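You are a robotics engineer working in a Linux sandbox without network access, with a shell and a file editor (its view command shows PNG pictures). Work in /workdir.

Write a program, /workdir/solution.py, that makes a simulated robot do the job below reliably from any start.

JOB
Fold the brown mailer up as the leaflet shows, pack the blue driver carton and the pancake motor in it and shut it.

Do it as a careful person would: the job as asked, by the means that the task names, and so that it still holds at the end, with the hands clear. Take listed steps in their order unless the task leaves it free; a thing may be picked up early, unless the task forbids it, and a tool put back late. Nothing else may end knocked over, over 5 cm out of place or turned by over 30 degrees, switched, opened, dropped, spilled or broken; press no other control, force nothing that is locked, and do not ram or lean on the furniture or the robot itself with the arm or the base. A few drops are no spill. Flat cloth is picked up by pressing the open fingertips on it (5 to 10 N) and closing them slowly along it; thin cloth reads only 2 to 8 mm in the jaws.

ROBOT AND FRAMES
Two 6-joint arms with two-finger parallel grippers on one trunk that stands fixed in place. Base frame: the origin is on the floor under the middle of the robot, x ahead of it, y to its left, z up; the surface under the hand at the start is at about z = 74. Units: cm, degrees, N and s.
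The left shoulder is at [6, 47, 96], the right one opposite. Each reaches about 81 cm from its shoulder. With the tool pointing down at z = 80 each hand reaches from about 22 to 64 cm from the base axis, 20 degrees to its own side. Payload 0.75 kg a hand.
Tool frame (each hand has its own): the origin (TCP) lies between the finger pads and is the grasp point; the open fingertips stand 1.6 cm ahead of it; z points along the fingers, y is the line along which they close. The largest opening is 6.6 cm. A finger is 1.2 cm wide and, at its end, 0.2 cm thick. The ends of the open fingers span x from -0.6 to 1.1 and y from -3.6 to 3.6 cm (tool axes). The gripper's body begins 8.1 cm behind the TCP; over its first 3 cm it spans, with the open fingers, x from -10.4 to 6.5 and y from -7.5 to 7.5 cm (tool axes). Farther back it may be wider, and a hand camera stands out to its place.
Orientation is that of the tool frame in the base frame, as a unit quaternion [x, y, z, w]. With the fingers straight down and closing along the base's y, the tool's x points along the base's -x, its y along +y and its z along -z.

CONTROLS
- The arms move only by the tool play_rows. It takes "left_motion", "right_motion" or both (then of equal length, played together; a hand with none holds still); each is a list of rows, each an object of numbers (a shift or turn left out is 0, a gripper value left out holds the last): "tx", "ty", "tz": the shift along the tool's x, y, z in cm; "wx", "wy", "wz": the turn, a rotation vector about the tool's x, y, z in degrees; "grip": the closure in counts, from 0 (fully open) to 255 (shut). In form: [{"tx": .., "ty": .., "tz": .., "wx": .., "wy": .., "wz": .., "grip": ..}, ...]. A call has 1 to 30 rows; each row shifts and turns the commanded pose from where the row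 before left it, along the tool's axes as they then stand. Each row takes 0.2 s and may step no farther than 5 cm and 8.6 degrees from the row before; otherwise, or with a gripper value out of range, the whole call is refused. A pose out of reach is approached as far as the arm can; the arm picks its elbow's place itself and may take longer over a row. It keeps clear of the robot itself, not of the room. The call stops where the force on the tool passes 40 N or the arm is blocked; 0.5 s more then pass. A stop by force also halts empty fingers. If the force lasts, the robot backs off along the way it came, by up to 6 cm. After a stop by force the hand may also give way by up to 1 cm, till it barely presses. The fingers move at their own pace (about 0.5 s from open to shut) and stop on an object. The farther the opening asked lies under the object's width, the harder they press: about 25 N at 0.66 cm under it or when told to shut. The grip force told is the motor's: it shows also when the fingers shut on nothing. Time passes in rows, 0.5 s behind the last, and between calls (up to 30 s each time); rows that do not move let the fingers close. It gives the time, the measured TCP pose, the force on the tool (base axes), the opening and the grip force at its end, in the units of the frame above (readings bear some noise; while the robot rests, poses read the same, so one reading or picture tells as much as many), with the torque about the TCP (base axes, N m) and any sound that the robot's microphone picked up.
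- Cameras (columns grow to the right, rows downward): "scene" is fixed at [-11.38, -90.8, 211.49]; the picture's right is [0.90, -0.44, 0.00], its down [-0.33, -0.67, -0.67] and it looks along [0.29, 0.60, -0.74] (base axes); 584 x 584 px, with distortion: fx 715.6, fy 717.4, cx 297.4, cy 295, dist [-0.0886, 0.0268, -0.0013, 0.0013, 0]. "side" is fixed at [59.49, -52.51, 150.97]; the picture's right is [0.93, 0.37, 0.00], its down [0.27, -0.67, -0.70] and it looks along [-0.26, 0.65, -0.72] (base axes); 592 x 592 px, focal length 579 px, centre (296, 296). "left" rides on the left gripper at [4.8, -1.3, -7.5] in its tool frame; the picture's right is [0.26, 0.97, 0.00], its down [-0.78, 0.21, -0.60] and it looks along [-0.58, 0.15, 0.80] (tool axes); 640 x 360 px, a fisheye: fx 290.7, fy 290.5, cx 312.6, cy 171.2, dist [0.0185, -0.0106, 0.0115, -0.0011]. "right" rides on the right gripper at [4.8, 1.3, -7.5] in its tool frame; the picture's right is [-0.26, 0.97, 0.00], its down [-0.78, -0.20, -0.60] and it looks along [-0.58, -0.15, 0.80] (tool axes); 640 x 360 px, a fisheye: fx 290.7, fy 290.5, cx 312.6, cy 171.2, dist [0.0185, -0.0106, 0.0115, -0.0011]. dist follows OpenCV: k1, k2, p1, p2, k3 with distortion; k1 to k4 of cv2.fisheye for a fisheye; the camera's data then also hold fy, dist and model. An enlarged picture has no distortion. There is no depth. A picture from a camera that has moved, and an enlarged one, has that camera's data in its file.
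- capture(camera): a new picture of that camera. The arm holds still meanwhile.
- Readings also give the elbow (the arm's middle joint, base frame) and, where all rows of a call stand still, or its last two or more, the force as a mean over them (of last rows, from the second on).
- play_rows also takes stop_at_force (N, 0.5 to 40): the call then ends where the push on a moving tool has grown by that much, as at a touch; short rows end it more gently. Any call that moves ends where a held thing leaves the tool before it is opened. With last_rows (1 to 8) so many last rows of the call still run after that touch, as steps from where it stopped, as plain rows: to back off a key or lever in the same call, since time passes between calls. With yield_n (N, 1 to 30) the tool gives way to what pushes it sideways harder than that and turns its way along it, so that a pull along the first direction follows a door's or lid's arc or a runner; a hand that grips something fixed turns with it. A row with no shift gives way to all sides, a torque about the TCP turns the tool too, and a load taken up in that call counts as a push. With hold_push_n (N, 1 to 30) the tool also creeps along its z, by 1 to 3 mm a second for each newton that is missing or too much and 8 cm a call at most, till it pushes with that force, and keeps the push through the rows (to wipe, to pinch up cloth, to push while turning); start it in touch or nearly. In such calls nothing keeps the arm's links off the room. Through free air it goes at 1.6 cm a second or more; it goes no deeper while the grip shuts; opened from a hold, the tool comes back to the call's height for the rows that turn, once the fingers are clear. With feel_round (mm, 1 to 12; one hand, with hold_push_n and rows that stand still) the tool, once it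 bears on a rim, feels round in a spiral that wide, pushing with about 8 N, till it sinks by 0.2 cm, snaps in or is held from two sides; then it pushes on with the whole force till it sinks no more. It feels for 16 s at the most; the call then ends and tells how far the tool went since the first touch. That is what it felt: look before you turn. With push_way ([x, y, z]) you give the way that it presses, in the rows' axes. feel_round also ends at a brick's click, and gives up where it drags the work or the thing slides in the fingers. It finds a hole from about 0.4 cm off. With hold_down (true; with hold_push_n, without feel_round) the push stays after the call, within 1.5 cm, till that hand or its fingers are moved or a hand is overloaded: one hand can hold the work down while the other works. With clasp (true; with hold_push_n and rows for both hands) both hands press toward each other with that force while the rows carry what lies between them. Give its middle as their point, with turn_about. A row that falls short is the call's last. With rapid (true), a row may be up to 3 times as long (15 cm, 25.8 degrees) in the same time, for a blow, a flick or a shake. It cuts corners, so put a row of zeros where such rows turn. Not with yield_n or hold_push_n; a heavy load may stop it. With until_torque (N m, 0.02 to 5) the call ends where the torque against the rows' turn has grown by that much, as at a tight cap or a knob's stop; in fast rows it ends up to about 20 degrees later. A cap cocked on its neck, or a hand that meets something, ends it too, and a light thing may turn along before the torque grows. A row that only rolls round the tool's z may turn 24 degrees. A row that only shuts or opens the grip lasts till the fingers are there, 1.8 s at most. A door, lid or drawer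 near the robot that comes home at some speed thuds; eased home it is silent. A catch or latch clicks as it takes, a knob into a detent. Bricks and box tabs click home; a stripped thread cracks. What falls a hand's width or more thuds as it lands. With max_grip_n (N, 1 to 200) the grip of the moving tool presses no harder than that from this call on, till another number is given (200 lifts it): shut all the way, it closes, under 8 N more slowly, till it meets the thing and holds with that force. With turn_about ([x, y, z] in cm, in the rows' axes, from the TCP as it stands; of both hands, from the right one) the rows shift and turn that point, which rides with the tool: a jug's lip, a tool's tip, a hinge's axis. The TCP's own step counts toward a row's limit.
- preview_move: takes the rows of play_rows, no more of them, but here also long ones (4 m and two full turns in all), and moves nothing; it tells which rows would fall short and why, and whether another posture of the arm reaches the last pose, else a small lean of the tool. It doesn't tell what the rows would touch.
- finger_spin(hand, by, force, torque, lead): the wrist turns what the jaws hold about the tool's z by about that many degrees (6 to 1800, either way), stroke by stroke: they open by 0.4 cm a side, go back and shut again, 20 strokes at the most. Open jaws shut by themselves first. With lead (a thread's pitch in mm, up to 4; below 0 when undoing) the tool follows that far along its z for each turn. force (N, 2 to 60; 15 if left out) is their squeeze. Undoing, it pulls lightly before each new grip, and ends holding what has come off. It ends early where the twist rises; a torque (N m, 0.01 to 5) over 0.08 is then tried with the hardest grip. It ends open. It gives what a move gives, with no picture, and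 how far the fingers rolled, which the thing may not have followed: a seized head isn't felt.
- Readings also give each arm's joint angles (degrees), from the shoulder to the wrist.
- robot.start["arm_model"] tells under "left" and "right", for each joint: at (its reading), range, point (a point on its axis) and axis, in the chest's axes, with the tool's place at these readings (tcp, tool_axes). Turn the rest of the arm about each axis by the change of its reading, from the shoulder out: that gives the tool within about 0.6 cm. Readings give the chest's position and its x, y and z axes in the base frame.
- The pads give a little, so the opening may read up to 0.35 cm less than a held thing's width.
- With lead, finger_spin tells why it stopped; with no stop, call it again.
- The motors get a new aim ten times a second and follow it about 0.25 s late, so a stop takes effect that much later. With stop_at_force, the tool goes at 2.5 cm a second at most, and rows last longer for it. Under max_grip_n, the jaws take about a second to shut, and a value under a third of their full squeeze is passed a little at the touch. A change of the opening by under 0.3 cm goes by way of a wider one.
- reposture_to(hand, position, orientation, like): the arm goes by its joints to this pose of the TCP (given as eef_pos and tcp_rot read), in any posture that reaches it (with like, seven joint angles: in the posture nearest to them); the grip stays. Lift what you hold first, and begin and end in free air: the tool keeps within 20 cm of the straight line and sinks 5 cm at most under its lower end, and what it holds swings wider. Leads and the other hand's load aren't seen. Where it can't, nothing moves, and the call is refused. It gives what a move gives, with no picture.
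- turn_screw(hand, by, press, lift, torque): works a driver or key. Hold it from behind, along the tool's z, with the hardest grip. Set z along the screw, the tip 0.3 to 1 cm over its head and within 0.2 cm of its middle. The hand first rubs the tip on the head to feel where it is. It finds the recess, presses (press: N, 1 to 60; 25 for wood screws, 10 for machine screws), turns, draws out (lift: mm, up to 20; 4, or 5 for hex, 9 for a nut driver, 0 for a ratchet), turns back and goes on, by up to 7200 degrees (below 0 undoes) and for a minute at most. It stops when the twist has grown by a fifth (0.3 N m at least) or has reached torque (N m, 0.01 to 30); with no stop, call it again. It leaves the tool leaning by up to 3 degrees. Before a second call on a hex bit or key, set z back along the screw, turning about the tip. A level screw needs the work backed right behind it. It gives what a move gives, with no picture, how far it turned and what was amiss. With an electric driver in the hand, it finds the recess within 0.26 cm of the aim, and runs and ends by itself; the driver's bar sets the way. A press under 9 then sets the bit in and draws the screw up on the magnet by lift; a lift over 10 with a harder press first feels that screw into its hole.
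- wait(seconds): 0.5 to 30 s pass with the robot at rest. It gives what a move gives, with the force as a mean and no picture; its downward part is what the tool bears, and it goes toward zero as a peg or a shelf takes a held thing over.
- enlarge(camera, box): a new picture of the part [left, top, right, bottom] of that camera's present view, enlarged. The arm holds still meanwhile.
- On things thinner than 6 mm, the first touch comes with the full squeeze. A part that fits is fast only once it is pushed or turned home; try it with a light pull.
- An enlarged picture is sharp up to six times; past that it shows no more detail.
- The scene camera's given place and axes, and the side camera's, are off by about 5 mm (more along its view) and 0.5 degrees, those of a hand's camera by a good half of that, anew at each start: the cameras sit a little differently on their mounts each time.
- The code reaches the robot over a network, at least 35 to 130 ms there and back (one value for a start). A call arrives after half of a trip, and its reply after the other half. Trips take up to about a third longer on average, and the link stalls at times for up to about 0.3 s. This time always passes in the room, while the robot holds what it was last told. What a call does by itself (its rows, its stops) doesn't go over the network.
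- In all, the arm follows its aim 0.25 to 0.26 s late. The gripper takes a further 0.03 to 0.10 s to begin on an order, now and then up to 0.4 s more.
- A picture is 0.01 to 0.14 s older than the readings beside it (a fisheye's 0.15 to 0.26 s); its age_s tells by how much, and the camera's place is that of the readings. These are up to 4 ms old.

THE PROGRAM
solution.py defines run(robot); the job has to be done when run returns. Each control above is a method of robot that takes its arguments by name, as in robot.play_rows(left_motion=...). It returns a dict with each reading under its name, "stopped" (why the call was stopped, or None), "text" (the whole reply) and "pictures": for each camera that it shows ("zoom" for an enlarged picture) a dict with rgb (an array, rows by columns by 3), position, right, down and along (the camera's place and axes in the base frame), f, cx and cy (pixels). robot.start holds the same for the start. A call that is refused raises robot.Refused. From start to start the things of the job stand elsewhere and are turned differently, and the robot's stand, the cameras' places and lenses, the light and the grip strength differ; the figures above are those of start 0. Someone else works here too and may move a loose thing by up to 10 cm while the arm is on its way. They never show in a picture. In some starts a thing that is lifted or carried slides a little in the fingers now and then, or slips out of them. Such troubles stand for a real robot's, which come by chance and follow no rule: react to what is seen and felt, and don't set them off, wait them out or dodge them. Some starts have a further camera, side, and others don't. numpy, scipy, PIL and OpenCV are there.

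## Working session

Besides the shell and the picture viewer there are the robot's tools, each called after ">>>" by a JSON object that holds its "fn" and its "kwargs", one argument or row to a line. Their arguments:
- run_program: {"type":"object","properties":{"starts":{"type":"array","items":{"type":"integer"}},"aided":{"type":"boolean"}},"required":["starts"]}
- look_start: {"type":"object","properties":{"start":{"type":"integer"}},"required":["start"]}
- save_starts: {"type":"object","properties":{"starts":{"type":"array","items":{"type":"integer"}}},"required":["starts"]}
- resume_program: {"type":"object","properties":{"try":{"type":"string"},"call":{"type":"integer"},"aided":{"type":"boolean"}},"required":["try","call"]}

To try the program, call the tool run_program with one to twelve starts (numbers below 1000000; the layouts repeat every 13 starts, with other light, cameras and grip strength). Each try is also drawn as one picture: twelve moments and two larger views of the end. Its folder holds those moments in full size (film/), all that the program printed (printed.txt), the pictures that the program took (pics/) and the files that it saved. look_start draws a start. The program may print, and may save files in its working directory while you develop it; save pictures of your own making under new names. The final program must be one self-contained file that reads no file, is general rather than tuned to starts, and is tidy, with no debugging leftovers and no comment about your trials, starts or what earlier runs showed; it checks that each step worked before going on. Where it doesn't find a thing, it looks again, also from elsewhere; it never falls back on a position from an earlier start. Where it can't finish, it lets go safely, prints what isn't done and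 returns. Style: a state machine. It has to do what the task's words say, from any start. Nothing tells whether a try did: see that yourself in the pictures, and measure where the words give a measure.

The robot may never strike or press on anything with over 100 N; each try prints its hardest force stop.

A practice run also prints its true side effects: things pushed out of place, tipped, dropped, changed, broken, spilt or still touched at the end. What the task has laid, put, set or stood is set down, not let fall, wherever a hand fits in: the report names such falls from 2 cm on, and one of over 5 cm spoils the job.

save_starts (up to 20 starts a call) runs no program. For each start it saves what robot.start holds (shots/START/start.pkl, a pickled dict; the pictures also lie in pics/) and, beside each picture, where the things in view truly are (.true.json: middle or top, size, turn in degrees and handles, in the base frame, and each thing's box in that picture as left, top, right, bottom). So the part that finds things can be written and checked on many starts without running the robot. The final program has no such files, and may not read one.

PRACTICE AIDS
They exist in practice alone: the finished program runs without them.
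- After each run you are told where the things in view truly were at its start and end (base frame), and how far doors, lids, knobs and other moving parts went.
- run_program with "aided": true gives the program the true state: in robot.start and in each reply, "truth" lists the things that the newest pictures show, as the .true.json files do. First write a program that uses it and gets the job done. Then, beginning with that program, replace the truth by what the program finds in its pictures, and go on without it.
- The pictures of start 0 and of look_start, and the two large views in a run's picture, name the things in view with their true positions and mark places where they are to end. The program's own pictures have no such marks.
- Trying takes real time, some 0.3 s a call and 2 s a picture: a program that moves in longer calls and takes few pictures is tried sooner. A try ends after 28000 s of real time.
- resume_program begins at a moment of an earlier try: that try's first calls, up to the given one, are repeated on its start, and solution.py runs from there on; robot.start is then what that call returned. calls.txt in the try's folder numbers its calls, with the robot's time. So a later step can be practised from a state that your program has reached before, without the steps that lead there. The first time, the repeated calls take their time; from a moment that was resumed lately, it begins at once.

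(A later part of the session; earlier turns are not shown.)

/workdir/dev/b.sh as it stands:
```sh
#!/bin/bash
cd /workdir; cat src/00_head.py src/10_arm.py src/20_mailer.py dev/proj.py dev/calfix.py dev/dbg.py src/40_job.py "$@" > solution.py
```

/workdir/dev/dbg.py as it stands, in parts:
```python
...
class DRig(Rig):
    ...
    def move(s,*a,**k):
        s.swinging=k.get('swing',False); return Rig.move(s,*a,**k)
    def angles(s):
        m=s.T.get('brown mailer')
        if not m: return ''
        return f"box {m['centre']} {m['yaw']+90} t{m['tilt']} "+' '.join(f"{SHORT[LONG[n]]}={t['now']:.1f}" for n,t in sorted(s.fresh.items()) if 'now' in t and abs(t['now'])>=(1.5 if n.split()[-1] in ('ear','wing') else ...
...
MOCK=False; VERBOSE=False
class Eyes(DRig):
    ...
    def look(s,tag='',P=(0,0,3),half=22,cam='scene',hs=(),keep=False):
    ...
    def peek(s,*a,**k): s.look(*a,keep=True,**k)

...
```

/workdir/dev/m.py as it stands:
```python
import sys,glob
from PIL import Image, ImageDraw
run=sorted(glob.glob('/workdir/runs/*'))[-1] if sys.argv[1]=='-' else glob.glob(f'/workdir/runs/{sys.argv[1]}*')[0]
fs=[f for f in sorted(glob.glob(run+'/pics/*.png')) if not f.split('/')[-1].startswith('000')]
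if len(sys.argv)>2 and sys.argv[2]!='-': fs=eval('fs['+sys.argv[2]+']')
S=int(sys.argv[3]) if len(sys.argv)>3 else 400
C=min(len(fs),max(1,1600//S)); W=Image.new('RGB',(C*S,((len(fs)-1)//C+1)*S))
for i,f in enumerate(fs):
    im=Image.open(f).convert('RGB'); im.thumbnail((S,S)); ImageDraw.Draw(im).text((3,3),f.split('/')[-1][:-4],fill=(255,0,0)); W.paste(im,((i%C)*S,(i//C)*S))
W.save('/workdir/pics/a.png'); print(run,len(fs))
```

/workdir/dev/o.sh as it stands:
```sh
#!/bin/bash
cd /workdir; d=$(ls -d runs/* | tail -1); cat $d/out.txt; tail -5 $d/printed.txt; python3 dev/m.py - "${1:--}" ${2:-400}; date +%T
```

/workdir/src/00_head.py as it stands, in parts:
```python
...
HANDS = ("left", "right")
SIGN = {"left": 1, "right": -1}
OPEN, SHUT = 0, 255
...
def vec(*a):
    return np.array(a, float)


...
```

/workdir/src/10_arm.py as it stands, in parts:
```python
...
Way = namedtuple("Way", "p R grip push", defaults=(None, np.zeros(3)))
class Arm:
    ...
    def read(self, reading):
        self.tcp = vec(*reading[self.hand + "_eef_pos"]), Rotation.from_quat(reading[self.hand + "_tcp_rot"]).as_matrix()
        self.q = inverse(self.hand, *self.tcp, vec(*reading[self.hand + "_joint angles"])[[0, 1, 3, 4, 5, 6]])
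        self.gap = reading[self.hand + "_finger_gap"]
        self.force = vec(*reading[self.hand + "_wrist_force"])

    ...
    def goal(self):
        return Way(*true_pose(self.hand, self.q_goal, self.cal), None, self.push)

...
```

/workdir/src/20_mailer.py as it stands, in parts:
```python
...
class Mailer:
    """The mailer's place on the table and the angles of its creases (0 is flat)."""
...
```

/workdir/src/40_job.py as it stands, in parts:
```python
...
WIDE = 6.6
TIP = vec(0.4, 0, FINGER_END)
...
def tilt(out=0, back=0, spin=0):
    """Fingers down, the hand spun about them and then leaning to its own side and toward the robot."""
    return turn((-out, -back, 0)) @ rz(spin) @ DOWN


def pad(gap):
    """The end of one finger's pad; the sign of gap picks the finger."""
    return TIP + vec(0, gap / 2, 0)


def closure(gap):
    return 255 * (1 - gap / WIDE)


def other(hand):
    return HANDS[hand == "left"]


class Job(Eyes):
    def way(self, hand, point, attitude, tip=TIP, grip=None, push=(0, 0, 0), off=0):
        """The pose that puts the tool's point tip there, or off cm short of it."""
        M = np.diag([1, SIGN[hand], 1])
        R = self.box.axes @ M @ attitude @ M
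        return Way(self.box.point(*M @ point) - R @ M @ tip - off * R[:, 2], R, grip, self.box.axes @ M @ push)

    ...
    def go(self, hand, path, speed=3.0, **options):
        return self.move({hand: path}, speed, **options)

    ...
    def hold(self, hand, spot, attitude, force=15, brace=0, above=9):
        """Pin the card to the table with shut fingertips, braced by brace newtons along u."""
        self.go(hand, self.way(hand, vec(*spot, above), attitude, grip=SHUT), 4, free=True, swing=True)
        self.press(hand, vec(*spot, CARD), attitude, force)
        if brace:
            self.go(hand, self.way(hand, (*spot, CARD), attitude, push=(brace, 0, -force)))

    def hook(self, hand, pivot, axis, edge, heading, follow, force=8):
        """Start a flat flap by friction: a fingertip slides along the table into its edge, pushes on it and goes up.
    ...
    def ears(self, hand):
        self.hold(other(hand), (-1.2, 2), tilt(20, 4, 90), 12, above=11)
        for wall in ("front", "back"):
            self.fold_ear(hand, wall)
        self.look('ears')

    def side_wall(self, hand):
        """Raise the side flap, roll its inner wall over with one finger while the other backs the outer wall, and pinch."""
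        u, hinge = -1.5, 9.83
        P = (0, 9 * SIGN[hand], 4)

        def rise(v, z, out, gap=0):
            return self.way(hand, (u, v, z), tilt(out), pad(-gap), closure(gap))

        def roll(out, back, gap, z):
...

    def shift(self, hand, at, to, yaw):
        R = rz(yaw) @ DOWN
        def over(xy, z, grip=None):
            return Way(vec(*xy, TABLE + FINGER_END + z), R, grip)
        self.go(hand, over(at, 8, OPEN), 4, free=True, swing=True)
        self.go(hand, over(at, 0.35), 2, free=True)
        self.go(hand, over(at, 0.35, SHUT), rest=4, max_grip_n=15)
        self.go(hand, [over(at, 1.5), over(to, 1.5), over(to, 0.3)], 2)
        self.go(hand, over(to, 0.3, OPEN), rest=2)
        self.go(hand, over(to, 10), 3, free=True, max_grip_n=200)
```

```bash
cd /workdir && dev/o.sh 7:
```

```text
[1 238s] start | box [35.4, 0.9, 74.1] 0.0 t0 Lbe=86.5 Lfe=89.6
[5 249s] pressed [-1.22  1.93  0.45] | r e=[-0.03  0.07  0.15] F=[-5 -8 21] 
[8 254s] pressed [ 0.23 23.76  0.05] | l e=[-0.17 -0.04  0.05] F=[ 1  0 13] 
[9 258s] at edge [ 0.25 23.01  0.05] | l e=[-0.18 -0.01 -0.02] F=[-7 13  4] | r e=[-0.    0.07  0.15] F=[-3 -5 23] 
[10 261s] started [ 0.29 22.72  2.05] | l e=[-0.13  0.02  0.01] F=[-2 10 -5] | r e=[-0.    0.06  0.15] F=[-3 -4 23] 
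[12 262s] 24 | l e=[-0.03 -0.06  0.23] F=[-1 12 -3] | r e=[0.02 0.04 0.15] F=[-3 -4 23] | box [35.5, 1.0, 74.1] 0.0 t0 B=71.0 F=68.6 Lbe=86.5 Lfe=89.6 Li=13.8 Lt=12.7
[14 264s] 32 | l e=[-0.06 -0.07  0.25] F=[ 0 11 -1] | r e=[0.02 0.04 0.15] F=[-3 -4 23] | box [35.5, 0.9, 74.1] 0.0 t0 B=71.0 F=68.6 Lbe=86.5 Lfe=89.6 Li=21.0 Lt=14.0
[16 266s] 40 | l e=[-0.03 -0.18  0.29] F=[-1 11  1] | r e=[0.02 0.04 0.15] F=[-2 -3 22] | box [35.5, 0.9, 74.1] 0.0 t0 B=71.0 F=68.6 Lbe=86.5 Lfe=89.6 Li=31.8 Lt=13.1
[18 268s] 48 | l e=[-0.04 -0.34  0.38] F=[1 6 1] | r e=[0.02 0.04 0.15] F=[-2 -4 23] | box [35.5, 0.9, 74.1] 0.0 t0 B=71.0 F=68.6 Lbe=86.5 Lfe=89.6 Li=43.1 Lt=12.0
[20 269s] 56 | l e=[-0.07 -0.48  0.35] F=[ 2  5 -1] | r e=[0.02 0.04 0.15] F=[-2 -4 23] | box [35.5, 0.9, 74.1] 0.0 t0 B=71.0 F=68.6 Lbe=86.5 Lfe=89.6 Li=53.9 Lt=10.8
[22 272s] hooked | l e=[-0.14 -0.6   0.43] F=[2 5 0] | r e=[0.03 0.05 0.15] F=[-2 -5 23] | box [35.5, 0.9, 74.1] 0.0 t0 B=71.0 F=68.6 Lbe=86.5 Lfe=89.6 Li=54.9 Lt=10.8
[24 276s] let go | l e=[-0.2  -0.11  0.05] F=[ 6 -4 -5] | r e=[0.02 0.05 0.15] F=[-2 -4 22] | box [35.5, 0.9, 74.1] 0.0 t0 B=71.0 F=68.6 Lbe=86.5 Lfe=89.6 Li=28.3 lid=3.4
[28 284s] half | l e=[0.02 0.11 0.  ] F=[ 4 -1 -6] | r e=[0.02 0.06 0.15] F=[-2 -4 22] | box [35.5, 1.0, 74.1] 0.0 t0 B=71.0 F=68.6 Lbe=86.5 Lfe=89.6 Li=38.3 Lo=32.8 Lt=6.2
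[30 286s] up | l e=[0.13 0.08 0.02] F=[ 0  2 -6] | r e=[0.05 0.07 0.16] F=[-2 -4 21] | box [35.5, 1.0, 74.1] 0.0 t0 B=71.0 F=68.6 Lbe=86.5 Lfe=89.6 Li=37.7 Lo=76.0 Lt=5.1
[32 288s] (58, 0, 6.6, 4.5) | l e=[ 0.12  0.14 -0.08] F=[-5  5  4] | r e=[0.05 0.07 0.16] F=[-2 -2 22] | box [35.5, 1.0, 74.1] 0.0 t0 B=71.0 F=68.6 Lbe=93.9 Lfe=93.5 Li=40.3 Lo=91.6 Lt=6.4
[34 290s] (45, 3, 6.6, 4.5) | l e=[0.25 0.13 0.16] F=[ 1  2 -3] | r e=[0.05 0.07 0.16] F=[-3 -3 21] | box [35.5, 1.0, 74.1] 0.0 t0 B=71.0 F=68.6 Lbe=105.5 Lfe=103.8 Li=46.9 Lo=95.2 Lt=8.9
[36 291s] (35, 6, 6.3, 4.5) | l e=[0.29 0.09 0.26] F=[ 1  1 -3] | r e=[0.05 0.07 0.16] F=[-2 -2 23] | box [35.5, 1.0, 74.1] 0.0 t0 B=70.8 F=68.6 Lbe=108.0 Lfe=106.3 Li=56.4 Lo=96.1 Lt=12.5
[38 292s] (25, 12, 6, 4.5) | l e=[0.37 0.05 0.2 ] F=[-4  5  3] | r e=[0.05 0.07 0.16] F=[-2 -4 21] | box [35.5, 1.0, 74.1] 0.0 t0 B=70.2 F=68.5 Lbe=109.6 Lfe=107.8 Li=70.4 Lo=96.7 Lt=14.0
[41 298s] (12, 18, 5.5, 4) 5.49 | l e=[ 0.15 -0.01  0.16] F=[-4  6  3] | r e=[-0.13  0.15  0.03] F=[ 6  5 -3] | box [35.5, 0.8, 74.1] 0.0 t0 B=69.2 F=68.4 Lbe=105.4 Lfe=104.8 Li=99.4 Lo=95.6 Lt=11.4 lid=3.4
[43 300s] (0, 20, 4.5, 3) 4.64 | l e=[ 0.39 -0.99  1.71] F=[-3  5 20] | r e=[-0.15  0.13  0.03] F=[ 6  4 -2] | box [36.0, 0.4, 74.1] 2.0 t0 B=68.8 F=68.0 Lbe=99.9 Lfe=99.6 Li=104.4 Lo=93.8 Lt=13.8 lid=3.3
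[45 301s] (0, 20, 3, 2.5) 4.1 | l e=[ 0.41 -1.2   2.17] F=[ 2 -4 13] | r e=[-0.17  0.13  0.04] F=[ 4  3 -4] | box [36.0, 0.3, 74.1] 2.0 t0 B=68.5 F=67.7 Lbe=89.5 Lfe=89.4 Li=111.3 Lo=89.8 Lt=13.1 lid=3.3
[47 303s] (0, 20, 1.8, 2.5) 4.06 | l e=[ 0.34 -1.61  2.2 ] F=[  4 -10  11] | r e=[-0.18  0.12  0.04] F=[ 4  3 -3] | box [35.9, 0.5, 74.1] 1.0 t0 B=68.6 F=67.8 Lbe=89.5 Lfe=89.4 Li=111.6 Lo=89.8 Lt=12.9 lid=3.2
[49 304s] (0, 20, 0.6, 2.5) 4.02 | l e=[ 0.21 -1.74  2.21] F=[  3 -11  11] | r e=[-0.19  0.12  0.05] F=[ 5  3 -4] | box [35.7, 0.9, 74.1] 1.0 t0 B=68.8 F=68.0 Lbe=89.5 Lfe=89.4 Li=111.8 Lo=89.8 Lt=12.8 lid=3.1
/workdir/runs/058_start7 13
22:11:36
```

View /workdir/pics/a.png

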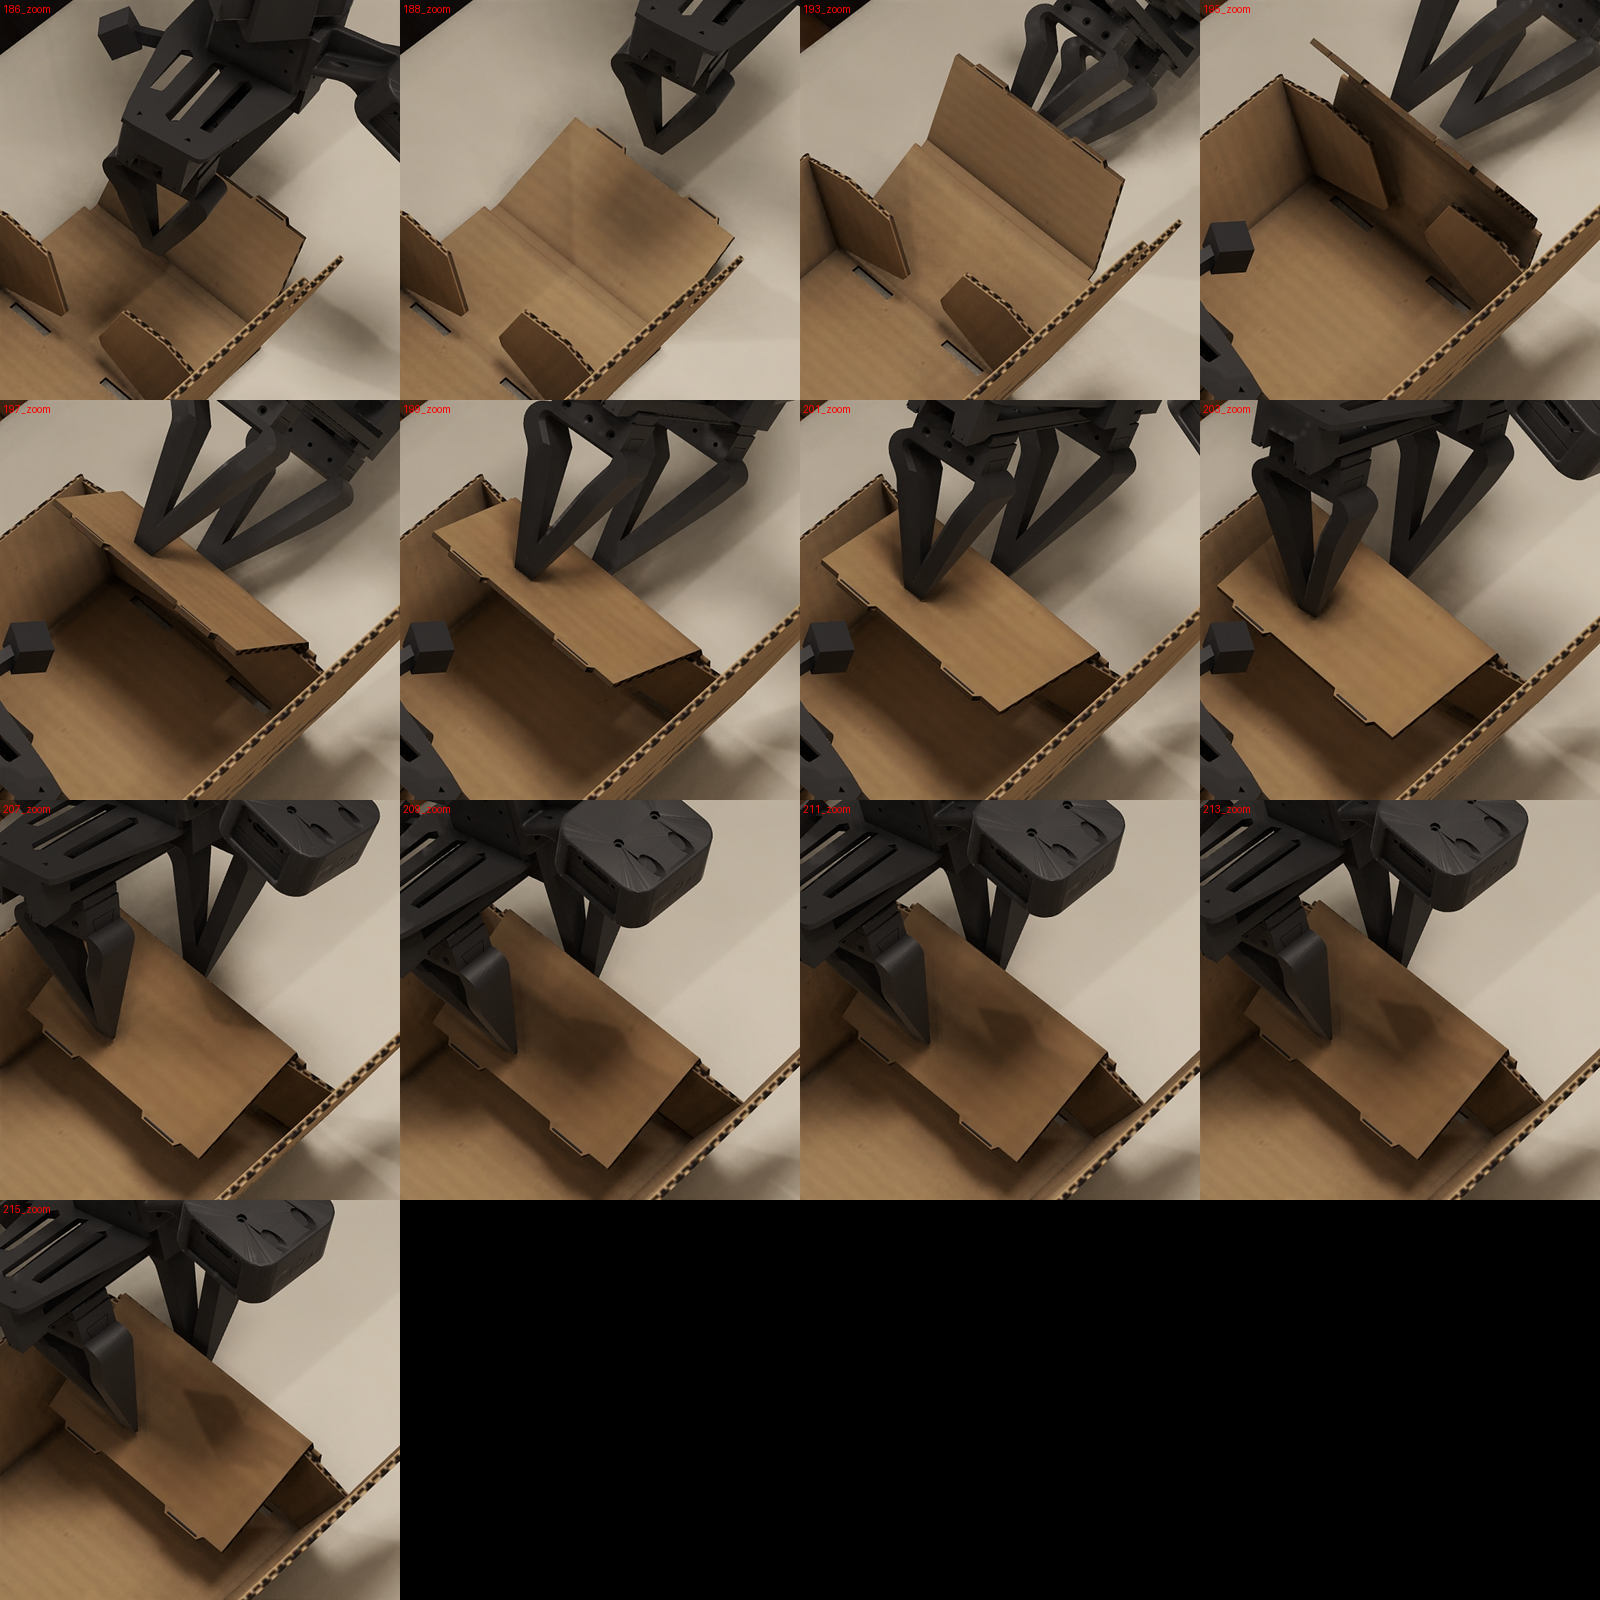

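```bash
cd /workdir && python3 - <<'EOF'
s=open('src/40_job.py').read()
a=s.index("    def side_wall("); b=s.index("    def shift(")
s=s[:a]+'''    def crease_side(self, hand):
        raised = self.hook(hand, (0, 16.48), vec(1, 0, 0), (0.4, 23.0), 90, 0)
        self.go(hand, [raised(a, 0, 12) for a in (24, 34, 44, 54)], 0.2, rest=8)
        self.peek('hooked', (0, 18 * SIGN[hand], 4), 10, hs=HANDS)
        self.go(hand, [raised(42, 0, 10), raised(30, 0, 5), raised(28, 1, 0), raised(35, 6, 0)], 0.6, free=True)
        self.look('let go', (0, 14 * SIGN[hand], 4), 12, hs=HANDS)

    def square_walls(self, hand):
        """Lay the open fingers on both ears and draw them down and together, which stands the front and back wall up."""
        def lying(v, z, gap, force=0):
            return self.way(hand, (0, v, z), tilt(66, 0, -90), TIP + (0.5, 0, 0), closure(gap), (0, 0, -force))

        self.go(hand, lying(20, 9, WIDE), 4, free=True, swing=True)
        self.go(hand, [lying(8.3, 8.3, 5.6), lying(8.3, 7, 5.6)], 2, free=True)
        for step in ((6.5, 5.6, 3), (6.1, 4.3, 5), (5.6, 3, 6), (5.2, 1.8, 7), (4.9, 1, 10)):
            self.go(hand, lying(8.3, *step), 0.3, rest=1)
            self.peek(f'{step}', (0, 8 * SIGN[hand], 4), 10, hs=HANDS)

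    def side_wall(self, hand):
        """Raise the side flap, roll its inner wall over with one finger while the other backs the outer wall, and pinch."""
        u, hinge = -1.5, 9.83
        P = (0, 9 * SIGN[hand], 4)

        def rise(v, z, out, gap=0):
            return self.way(hand, (u, v, z), tilt(out), pad(-gap), closure(gap))

        def roll(out, back, gap, z):
            return self.way(hand, (u, hinge + 0.2, z), tilt(out, back), pad(gap), closure(gap))

        self.go(hand, rise(26, 6, 50), 4, free=True, swing=True)
        self.go(hand, [rise(24, 1.6, 50), rise(21.5, 1.2, 50)], 2, free=True)
        self.go(hand, [rise(18.7, 1.4, 50), rise(17.6, 3.6, 55), rise(16.2, 5.8, 58, 3), rise(13.5, 8.2, 58, WIDE), rise(10, 9.8, 58, WIDE)], 0.8)
        self.peek('up', P, 9, hs=HANDS)
        for step in ((58, 0, WIDE, 4.5), (45, 3, WIDE, 4.5), (35, 6, 6.3, 4.5), (25, 12, 6, 4.5), (12, 18, 5.5, 4),
                     (0, 20, 4.5, 3), (0, 20, 3, 2.5), (0, 20, 1.8, 2.5), (0, 20, 0.6, 2.5)):
            self.go(hand, roll(*step), 0.5, rest=2)
            self.peek(f'{step} {self.arms[hand].gap}', P, 9, hs=HANDS)

    def enter(self, hand, force):
        """Pin the floor between the standing walls."""
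        self.go(hand, self.way(hand, (-1.2, 26, 12), tilt(20, 4, 90), grip=SHUT), 4, free=True, swing=True)
        self.hold(hand, (-1.2, 2), tilt(20, 4, 90), force, above=11)

    def leave(self, hand):
        self.go(hand, [self.way(hand, (-1.2, v, z), tilt(20, 4, 90)) for v, z in ((2, 0.6), (4, 10), (26, 12))], free=True)

'''+s[b:]
s=s.replace("        self.hold(other(hand), (-1.2, 2), tilt(20, 4, 90), 12, above=11)\n","        self.enter(other(hand), 15)\n        self.look('held')\n")
s=s.replace("        self.look('ears')","        self.go(hand, Way(self.arms[hand].goal.p + self.box.axes @ vec(0, 8 * SIGN[hand], 5), self.arms[hand].goal.R), free=True)\n        self.look('ears')")
open('src/40_job.py','w').write(s)
EOF
cat > dev/r.py <<'EOF'

def run(robot):
    j=Job(robot); j.look('start',(0,0,3),10)
    j.box.angles.update(front=69,back=71)
    if MOCK:
        j.box=Mailer(35,0,0,{'front':70,'back':72,'lid':4,'left front ear':88,'left back ear':88})
        j.move({'left':j.way('left',(3,15,4),tilt(63,0,-72),grip=SHUT),'right':j.way('right',(-1.2,15,12),tilt(20,4,90))},swing=True)
    hand='left'; j.go(hand, Way(j.arms[hand].goal.p + j.box.axes @ vec(0, 8 * SIGN[hand], 5), j.arms[hand].goal.R), free=True)
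    j.go('right',j.way('right',(-1.2,26,12),tilt(20,4,90)),free=True)
    j.moving={'right front ear','right back ear'}
    j.ears('right')
    if MOCK: j.box.angles.update({k:88 for k in j.moving})
    j.moving={'right outer','right top','right inner'}
    j.crease_side('right')
    j.leave('left')
    if MOCK: j.box.angles.update(front=90,back=91)
    j.square_walls('left')
    j.side_wall('right')
EOF
dev/b.sh dev/r.py;  python3 dev/mock.py | grep -v '^\['
```

```text
8 ears:664/fold_ear:652 [  24   38  140  103   64 -162] r rail-stand 0.9; r eye-table 0.9
15 ears:664/fold_ear:654 [  37   40  114  128   47 -153] r rail-right wing 0.5
28 square_walls:681 [  34   34  120  110   54 -153] l fingers-left wing 0.0
29 square_walls:683 [  34   35  120  111   54 -154] l fingers-left wing 0.0
30 square_walls:683 [  34   35  120  111   54 -155] l fingers-left wing 0.3
38 side_wall:703 [ 42  26 118  90  30 -38] r d405-right wing 0.6
39 side_wall:703 [ 47  25 115  64  21 -10] r d405-right wing 0.3
40 side_wall:703 [ 53  25 112  19  17  36] r d405-right wing 0.4
41 side_wall:703 [ 59  28 106 -20  28  75] r d405-lid 0.1; r d405-tuck 0.0; r d405-right wing 0.6
42 side_wall:703 [ 62  34  97 -27  42  82] r d405-lid 0.0; r d405-tuck 0.0; r d405-right wing 0.0
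43 side_wall:703 [ 62  34  99 -28  40  82] r fingers-front 0.5; r fingers-right front ear 0.4; r d405-lid 0.0; r d405-tuck 0.2; r d405-right wing 0.0
44 side_wall:703 [ 62  33 101 -28  40  82] r fingers-front 0.5; r fingers-right front ear 0.5; r d405-lid 0.0; r d405-tuck 0.2; r d405-right wing 0.0
45 side_wall:703 [ 61  33 102 -29  39  83] r fingers-front 0.5; r fingers-right front ear 0.4; r d405-lid 0.0; r d405-tuck 0.2; r d405-right wing 0.0
time 128 calls 45
```

```bash
cd /workdir && python3 - <<'EOF'
s=open('src/40_job.py').read()
s=s.replace("""(45, 3, WIDE, 4.5), (35, 6, 6.3, 4.5), (25, 12, 6, 4.5), (12, 18, 5.5, 4),
                     (0, 20, 4.5, 3), (0, 20, 3, 2.5), (0, 20, 1.8, 2.5), (0, 20, 0.6, 2.5)):""","""(45, 3, WIDE, 4.5), (35, 6, 6.3, 4.5), (22, 14, 6, 4.5), (10, 23, 5.5, 4),
                     (0, 26, 4.5, 3.3), (0, 26, 3, 3.1), (0, 26, 1.8, 3.1), (0, 26, 0.6, 3.1)):""").replace("u, hinge = -1.5, 9.83","u, hinge = -1.7, 9.83")
open('src/40_job.py','w').write(s)
EOF
dev/b.sh dev/r.py;  python3 dev/mock.py | grep -v '^\[' | tail -9
```

```text
38 side_wall:703 [ 42  26 119  90  30 -38] r d405-right wing 0.6
39 side_wall:703 [ 47  24 115  64  21 -10] r d405-right wing 0.3
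40 side_wall:703 [ 55  25 111   4  18  51] r d405-right wing 0.4; r -jointstep -13.9
41 side_wall:703 [ 62  29 107 -33  29  89] r d405-tuck 0.0
42 side_wall:703 [ 65  34 100 -37  41  93] r fingers-front 0.4
43 side_wall:703 [ 65  33 102 -38  40  93] r fingers-front 0.2; r fingers-right front ear 0.4
44 side_wall:703 [ 64  32 104 -39  39  94] r fingers-front 0.2; r fingers-right front ear 0.5
45 side_wall:703 [ 64  32 105 -39  38  94] r fingers-front 0.2; r fingers-right front ear 0.3
time 128 calls 45
```

>>> {"fn": "resume_program", "kwargs": {
  "try": "049_start7",
  "call": 124,
  "aided": true
}}

```text
start 7: the program ran to its end; ended at 363 s after 68 calls; force stops 0; side effects: none; picture: runs/059_start7/film.png
truly, at the start (base frame, cm): brown mailer middle [30.1, 9.2, 74.1], turned -80.0 degrees; blue driver carton middle [46.9, 43.0, 74.9], turned -20.0 degrees; brown mailer inside top [30.5, 9.3, 74.3], turned -80.0 degrees; pancake motor middle [35.3, -25.2, 74.9], turned -84.0 degrees; brown mailer left lid wing middle [45.8, 23.3, 74.1], turned to 0.0 degrees (shut 90.0, open 0.0); brown mailer right outer wall middle [32.4, -3.6, 74.1], turned to -0.0 degrees (shut 90.0, open 0.0); brown mailer right front ear middle [23.5, -4.3, 74.1], turned to -0.0 degrees (shut 90.0, open 0.0); brown mailer right wall top middle [33.0, -7.0, 74.1], turned to 0.0 degrees (shut 90.0, open 0.0); brown mailer left back ear middle [36.7, 22.7, 74.1], turned to 0.0 degrees (shut 90.0, open 0.0); brown mailer right inner wall middle [33.7, -10.4, 74.1], turned to 0.0 degrees (shut 90.0, open 0.0); brown mailer front wall middle [21.2, 7.6, 74.1], turned to 0.0 degrees (shut 90.0, open 0.0); brown mailer right back ear middle [41.0, -1.1,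 74.1], turned to 0.0 degrees (shut 90.0, open 0.0); brown mailer left inner wall middle [26.5, 28.8, 74.1], turned to 0.0 degrees (shut 90.0, open 0.0); brown mailer left wall top middle [27.2, 25.4, 74.1], turned to 0.0 degrees (shut 90.0, open 0.0); brown mailer back wall middle [39.0, 10.8, 74.1], turned to -0.0 degrees (shut 90.0, open 0.0); brown mailer left outer wall middle [27.8, 22.0, 74.1], turned to -0.0 degrees (shut 90.0, open 0.0)
truly, at the end (base frame, cm): brown mailer middle [33.8, 18.1, 74.1], turned -89.0 degrees; blue driver carton middle [46.9, 43.0, 74.9], turned -20.0 degrees; brown mailer inside top [34.2, 18.1, 74.3], turned -89.0 degrees; pancake motor middle [35.1, -42.9, 74.9], turned -84.0 degrees; brown mailer right back ear middle [38.6, 8.6, 78.0], turned to 88.5 degrees (shut 90.0, open 0.0); brown mailer right front ear middle [29.5, 8.5, 77.9], turned to 90.3 degrees (shut 90.0, open 0.0); brown mailer right outer wall middle [34.0, 5.1, 74.2], turned to 0.1 degrees (shut 90.0, open 0.0); brown mailer right inner wall middle [34.1, -1.5, 75.5], turned to 25.2 degrees (shut 90.0, open 0.0); brown mailer back wall middle [41.0, 18.2, 77.1], turned to 66.4 degrees (shut 90.0, open 0.0); brown mailer right wall top middle [34.0, 1.6, 74.2], turned to 0.7 degrees (shut 90.0, open 0.0); brown mailer front wall middle [26.9, 18.0, 77.1], turned to 71.2 degrees (shut 90.0, open 0.0); brown mailer right lid wing middle [44.4, 7.2, 85.4], turned to 0.0 degrees (shut 90.0, open 0.0); brown mailer lid middle [44.2, 18.2, 85.3], turned to 3.2 degrees (shut 90.0, open 0.0); brown mailer left back ear middle [38.3, 27.8, 78.0], turned to 86.2 degrees (shut 90.0, open 0.0); brown mailer left front ear middle [29.3, 27.5, 77.9], turned to 89.4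 degrees (shut 90.0, open 0.0); brown mailer tuck flap middle [47.1, 18.3, 93.3], turned to 0.4 degrees (shut 90.0, open 0.0)
truly, parts that move: brown mailer left lid wing turns from 90 (shut) to 0 (open) degrees: 0 at the start, 0 to 1.1 on the way, 1 at the end; brown mailer right outer wall turns from 90 (shut) to 0 (open) degrees: -0 at the start, -0 to 11.8 on the way, 0.1 at the end; brown mailer right front ear turns from 90 (shut) to 0 (open) degrees: -0 at the start, -0.9 to 156.6 on the way, 90.3 at the end; brown mailer right wall top turns from 90 (shut) to 0 (open) degrees: 0 at the start, -0.1 to 10.7 on the way, 0.7 at the end; brown mailer left back ear turns from 90 (shut) to 0 (open) degrees: 0 at the start, 0 to 121.3 on the way, 86.2 at the end; brown mailer right inner wall turns from 90 (shut) to 0 (open) degrees: 0 at the start, 0 to 52.1 on the way, 25.2 at the end; brown mailer front wall turns from 90 (shut) to 0 (open) degrees: 0 at the start, 0 to 72 on the way, 71.2 at the end; brown mailer right back ear turns from 90 (shut) to 0 (open) degrees: 0 at the start, -1 to 153.4 on the way, 88.5 at the end
```

```bash
cd /workdir && dev/o.sh 9:
```

```text
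[1 238s] start | box [35.4, 0.9, 74.1] 0.0 t0 Lbe=86.5 Lfe=89.6
[7 255s] pressed [-1.2   2.05  0.49] | l e=[0.01 0.05 0.19] F=[-5  7 22] 
[8 255s] held | box [35.5, 0.8, 74.1] 1.0 t0 B=71.0 F=68.6 Lbe=86.5 Lfe=89.6 lid=3.5
[12 267s] bent | l e=[0.01 0.04 0.19] F=[-2  4 23] | r e=[-0.35  0.08 -0.09] F=[2 0 3] | box [35.5, 0.8, 74.1] 1.0 t0 B=71.0 F=66.0 Lbe=86.5 Lfe=89.6 lid=3.4 Rfe=155.5
[15 274s] ear | l e=[0.02 0.03 0.19] F=[-2  4 23] | r e=[-0.09  0.25  0.24] F=[-5 -2  3] | box [35.5, 0.7, 74.1] 1.0 t0 B=71.0 F=66.0 Lbe=86.5 Lfe=89.6 Rfe=90.6
[19 282s] bent | l e=[0.02 0.03 0.19] F=[-1  3 23] | r e=[ 0.23 -0.13 -0.01] F=[-4 -6  5] | box [35.5, 0.7, 74.1] 1.0 t0 B=69.1 F=66.0 Lbe=86.5 Lfe=89.6 lid=3.4 Rbe=153.1 Rfe=90.6
[22 289s] ear | l e=[0.03 0.02 0.19] F=[-2  4 22] | r e=[-0.14  0.15 -0.02] F=[ 5  2 -7] | box [35.5, 0.7, 74.1] 1.0 t0 B=68.3 F=66.0 Lbe=86.4 Lfe=89.6 Rbe=88.8 Rfe=90.6
[24 291s] ears | box [35.5, 0.7, 74.1] 1.0 t0 B=68.3 F=66.0 Lbe=86.4 Lfe=89.6 lid=3.4 Rbe=88.8 Rfe=90.6
[27 299s] pressed [ 0.3  23.79  0.03] | r e=[-0.12  0.01  0.03] F=[-4 -4  8] 
[28 303s] at edge [ 0.3  23.    0.07] | l e=[0.04 0.02 0.18] F=[-2  3 22] | r e=[-0.12  0.02  0.01] F=[ -6 -13   5] 
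[29 306s] started [ 0.47 22.78  1.88] | l e=[0.08 0.06 0.18] F=[-2  5 23] | r e=[ 0.05 -0.09 -0.12] F=[ 1 -9 -6] 
[31 313s] hooked | l e=[0.08 0.06 0.19] F=[-2  3 22] | r e=[0.02 0.55 0.36] F=[ 2 -4  1] | box [35.6, 0.8, 74.1] 1.0 t0 B=68.3 F=66.0 Lbe=86.4 Lfe=89.6 Rbe=88.8 Rfe=90.6 Ri=52.1 Rt=10.7
[33 317s] let go | l e=[0.08 0.05 0.19] F=[-3  3 22] | r e=[-0.05 -0.09 -0.13] F=[ 7  4 -5] | box [35.6, 0.8, 74.1] 1.0 t0 B=68.3 F=66.0 Lbe=86.4 Lfe=89.6 lid=3.4 Rbe=88.8 Rfe=90.6 Ri=25.5 Rt=1.1
[38 331s] (6.5, 5.6, 3) | l e=[-0.08 -0.04 -0.13] F=[-2  3  4] | r e=[-0.12 -0.21 -0.01] F=[ 4  3 -4] | box [35.6, 0.8, 74.1] 1.0 t0 B=68.3 F=66.3 Lbe=86.4 Lfe=89.7 lid=3.4 Ri=25.5 Rt=1.1
[40 333s] (6.1, 4.3, 5) | l e=[-0.14 -0.1   0.  ] F=[-3  2  7] | r e=[-0.12 -0.21  0.  ] F=[ 3  2 -3] | box [35.4, 0.8, 74.1] 2.0 t0 B=68.3 F=69.7 Lbe=87.5 Lfe=89.8 lid=3.4 Ri=25.5 Rt=1.1
[42 334s] (5.6, 3, 6) | l e=[-0.2  -0.26  0.22] F=[-5  3 14] | r e=[-0.13 -0.22  0.01] F=[ 4  2 -3] | box [35.4, 0.8, 74.1] 1.0 t0 B=71.7 F=70.5 Lbe=88.9 Lfe=91.4 lid=3.2 Ri=25.5 Rt=1.1
[44 335s] (5.2, 1.8, 7) | l e=[-0.46  0.06 -0.62] F=[-3  3  5] | r e=[-0.15 -0.21  0.01] F=[ 4  2 -4] | box [35.3, 0.8, 74.1] 2.0 t0 B=72.7 F=71.6 Lbe=86.6 Lfe=89.8 lid=3.1 Ri=25.5 Rt=1.1
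[46 337s] (4.9, 1, 10) | l e=[-0.7   0.21 -1.06] F=[-3  2  4] | r e=[-0.15 -0.22  0.03] F=[ 3  1 -3] | box [35.3, 0.8, 74.1] 2.0 t0 B=72.7 F=72.0 Lbe=86.5 Lfe=89.5 lid=3.1 Ri=25.5 Rt=1.1
[50 346s] up | l e=[-0.46  0.29 -1.1 ] F=[-2  3  2] | r e=[-0.03 -0.13 -0.1 ] F=[-1 -2 -6] | box [35.7, 8.8, 75.8] 0.0 t8 B=70.8 F=71.5 Lbe=121.3 Lfe=143.8 Lo=6.3 Lt=1.6 lid=3.1 Rbe=88.6 Rfe=90.4 Ri=40.2 Ro=11.8 Rt=7.2
[52 349s] (58, 0, 6.6, 4.5) 6.57 | l e=[-0.36  0.34 -1.1 ] F=[-2  2  3] | r e=[-0.1  -0.06 -0.12] F=[-4 -5  4] | box [35.0, 13.3, 76.6] 2.0 t11 B=71.1 F=71.2 Lbe=86.3 Lfe=129.8 Lo=7.2 lid=3.0 Rbe=88.5 Rfe=90.3 Ri=32.1 Ro=6.7 Rt=4.1
[54 351s] (45, 3, 6.6, 4.5) 6.57 | l e=[-0.36  0.33 -1.11] F=[-1  2  3] | r e=[-0.09 -0.05 -0.13] F=[ 1  0 -6] | box [34.1, 15.7, 76.7] 2.0 t11 B=69.5 F=71.2 Lbe=86.2 Lfe=89.5 Lo=4.3 lid=3.0 Rbe=88.5 Rfe=90.3 Ri=31.9 Ro=5.5 Rt=3.6
[56 352s] (35, 6, 6.3, 4.5) 6.3 | l e=[-0.37  0.31 -1.12] F=[-1  1  2] | r e=[-0.05 -0.04 -0.03] F=[ 1  0 -5] | box [33.8, 18.1, 74.1] 1.0 t0 B=66.4 F=71.2 Lbe=86.2 Lfe=89.4 lid=3.2 Rbe=88.5 Rfe=90.3 Ri=25.2 Rt=0.7
[58 355s] (22, 14, 6, 4.5) 5.97 | l e=[-0.38  0.31 -1.13] F=[0 1 2] | r e=[-0.09  0.07  0.03] F=[-1 -4  3] | box [33.8, 18.1, 74.1] 1.0 t0 B=66.4 F=71.2 Lbe=86.2 Lfe=89.4 lid=3.2 Rbe=88.5 Rfe=90.3 Ri=25.2 Rt=0.7
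[60 357s] (10, 23, 5.5, 4) 5.49 | l e=[-0.39  0.31 -1.14] F=[-1  2  2] | r e=[-0.13  0.04  0.01] F=[-3 -7  3] | box [33.8, 18.1, 74.1] 1.0 t0 B=66.4 F=71.2 Lbe=86.2 Lfe=89.4 lid=3.2 Rbe=88.5 Rfe=90.3 Ri=25.2 Rt=0.7
[62 359s] (0, 26, 4.5, 3.3) 4.5 | l e=[-0.39  0.3  -1.15] F=[-1  1  1] | r e=[-0.12  0.02  0.01] F=[-3 -7  3] | box [33.8, 18.1, 74.1] 1.0 t0 B=66.4 F=71.2 Lbe=86.2 Lfe=89.4 lid=3.2 Rbe=88.5 Rfe=90.3 Ri=25.2 Rt=0.7
[64 360s] (0, 26, 3, 3.1) 2.98 | l e=[-0.42  0.31 -1.16] F=[-1  1  1] | r e=[-0.03 -0.09 -0.05] F=[ 4  9 -5] | box [33.8, 18.1, 74.1] 1.0 t0 B=66.4 F=71.2 Lbe=86.2 Lfe=89.4 lid=3.2 Rbe=88.5 Rfe=90.3 Ri=25.2 Rt=0.7
[66 362s] (0, 26, 1.8, 3.1) 1.76 | l e=[-0.42  0.31 -1.17] F=[0 0 1] | r e=[-0.06 -0.03 -0.05] F=[ 4  9 -6] | box [33.8, 18.1, 74.1] 1.0 t0 B=66.4 F=71.2 Lbe=86.2 Lfe=89.4 lid=3.2 Rbe=88.5 Rfe=90.3 Ri=25.2 Rt=0.7
[68 363s] (0, 26, 0.6, 3.1) 0.57 | l e=[-0.43  0.31 -1.17] F=[0 0 2] | r e=[-0.04 -0.04 -0.09] F=[ 4  9 -5] | box [33.8, 18.1, 74.1] 1.0 t0 B=66.4 F=71.2 Lbe=86.2 Lfe=89.4 lid=3.2 Rbe=88.5 Rfe=90.3 Ri=25.2 Rt=0.7
/workdir/runs/059_start7 16
22:17:29
```

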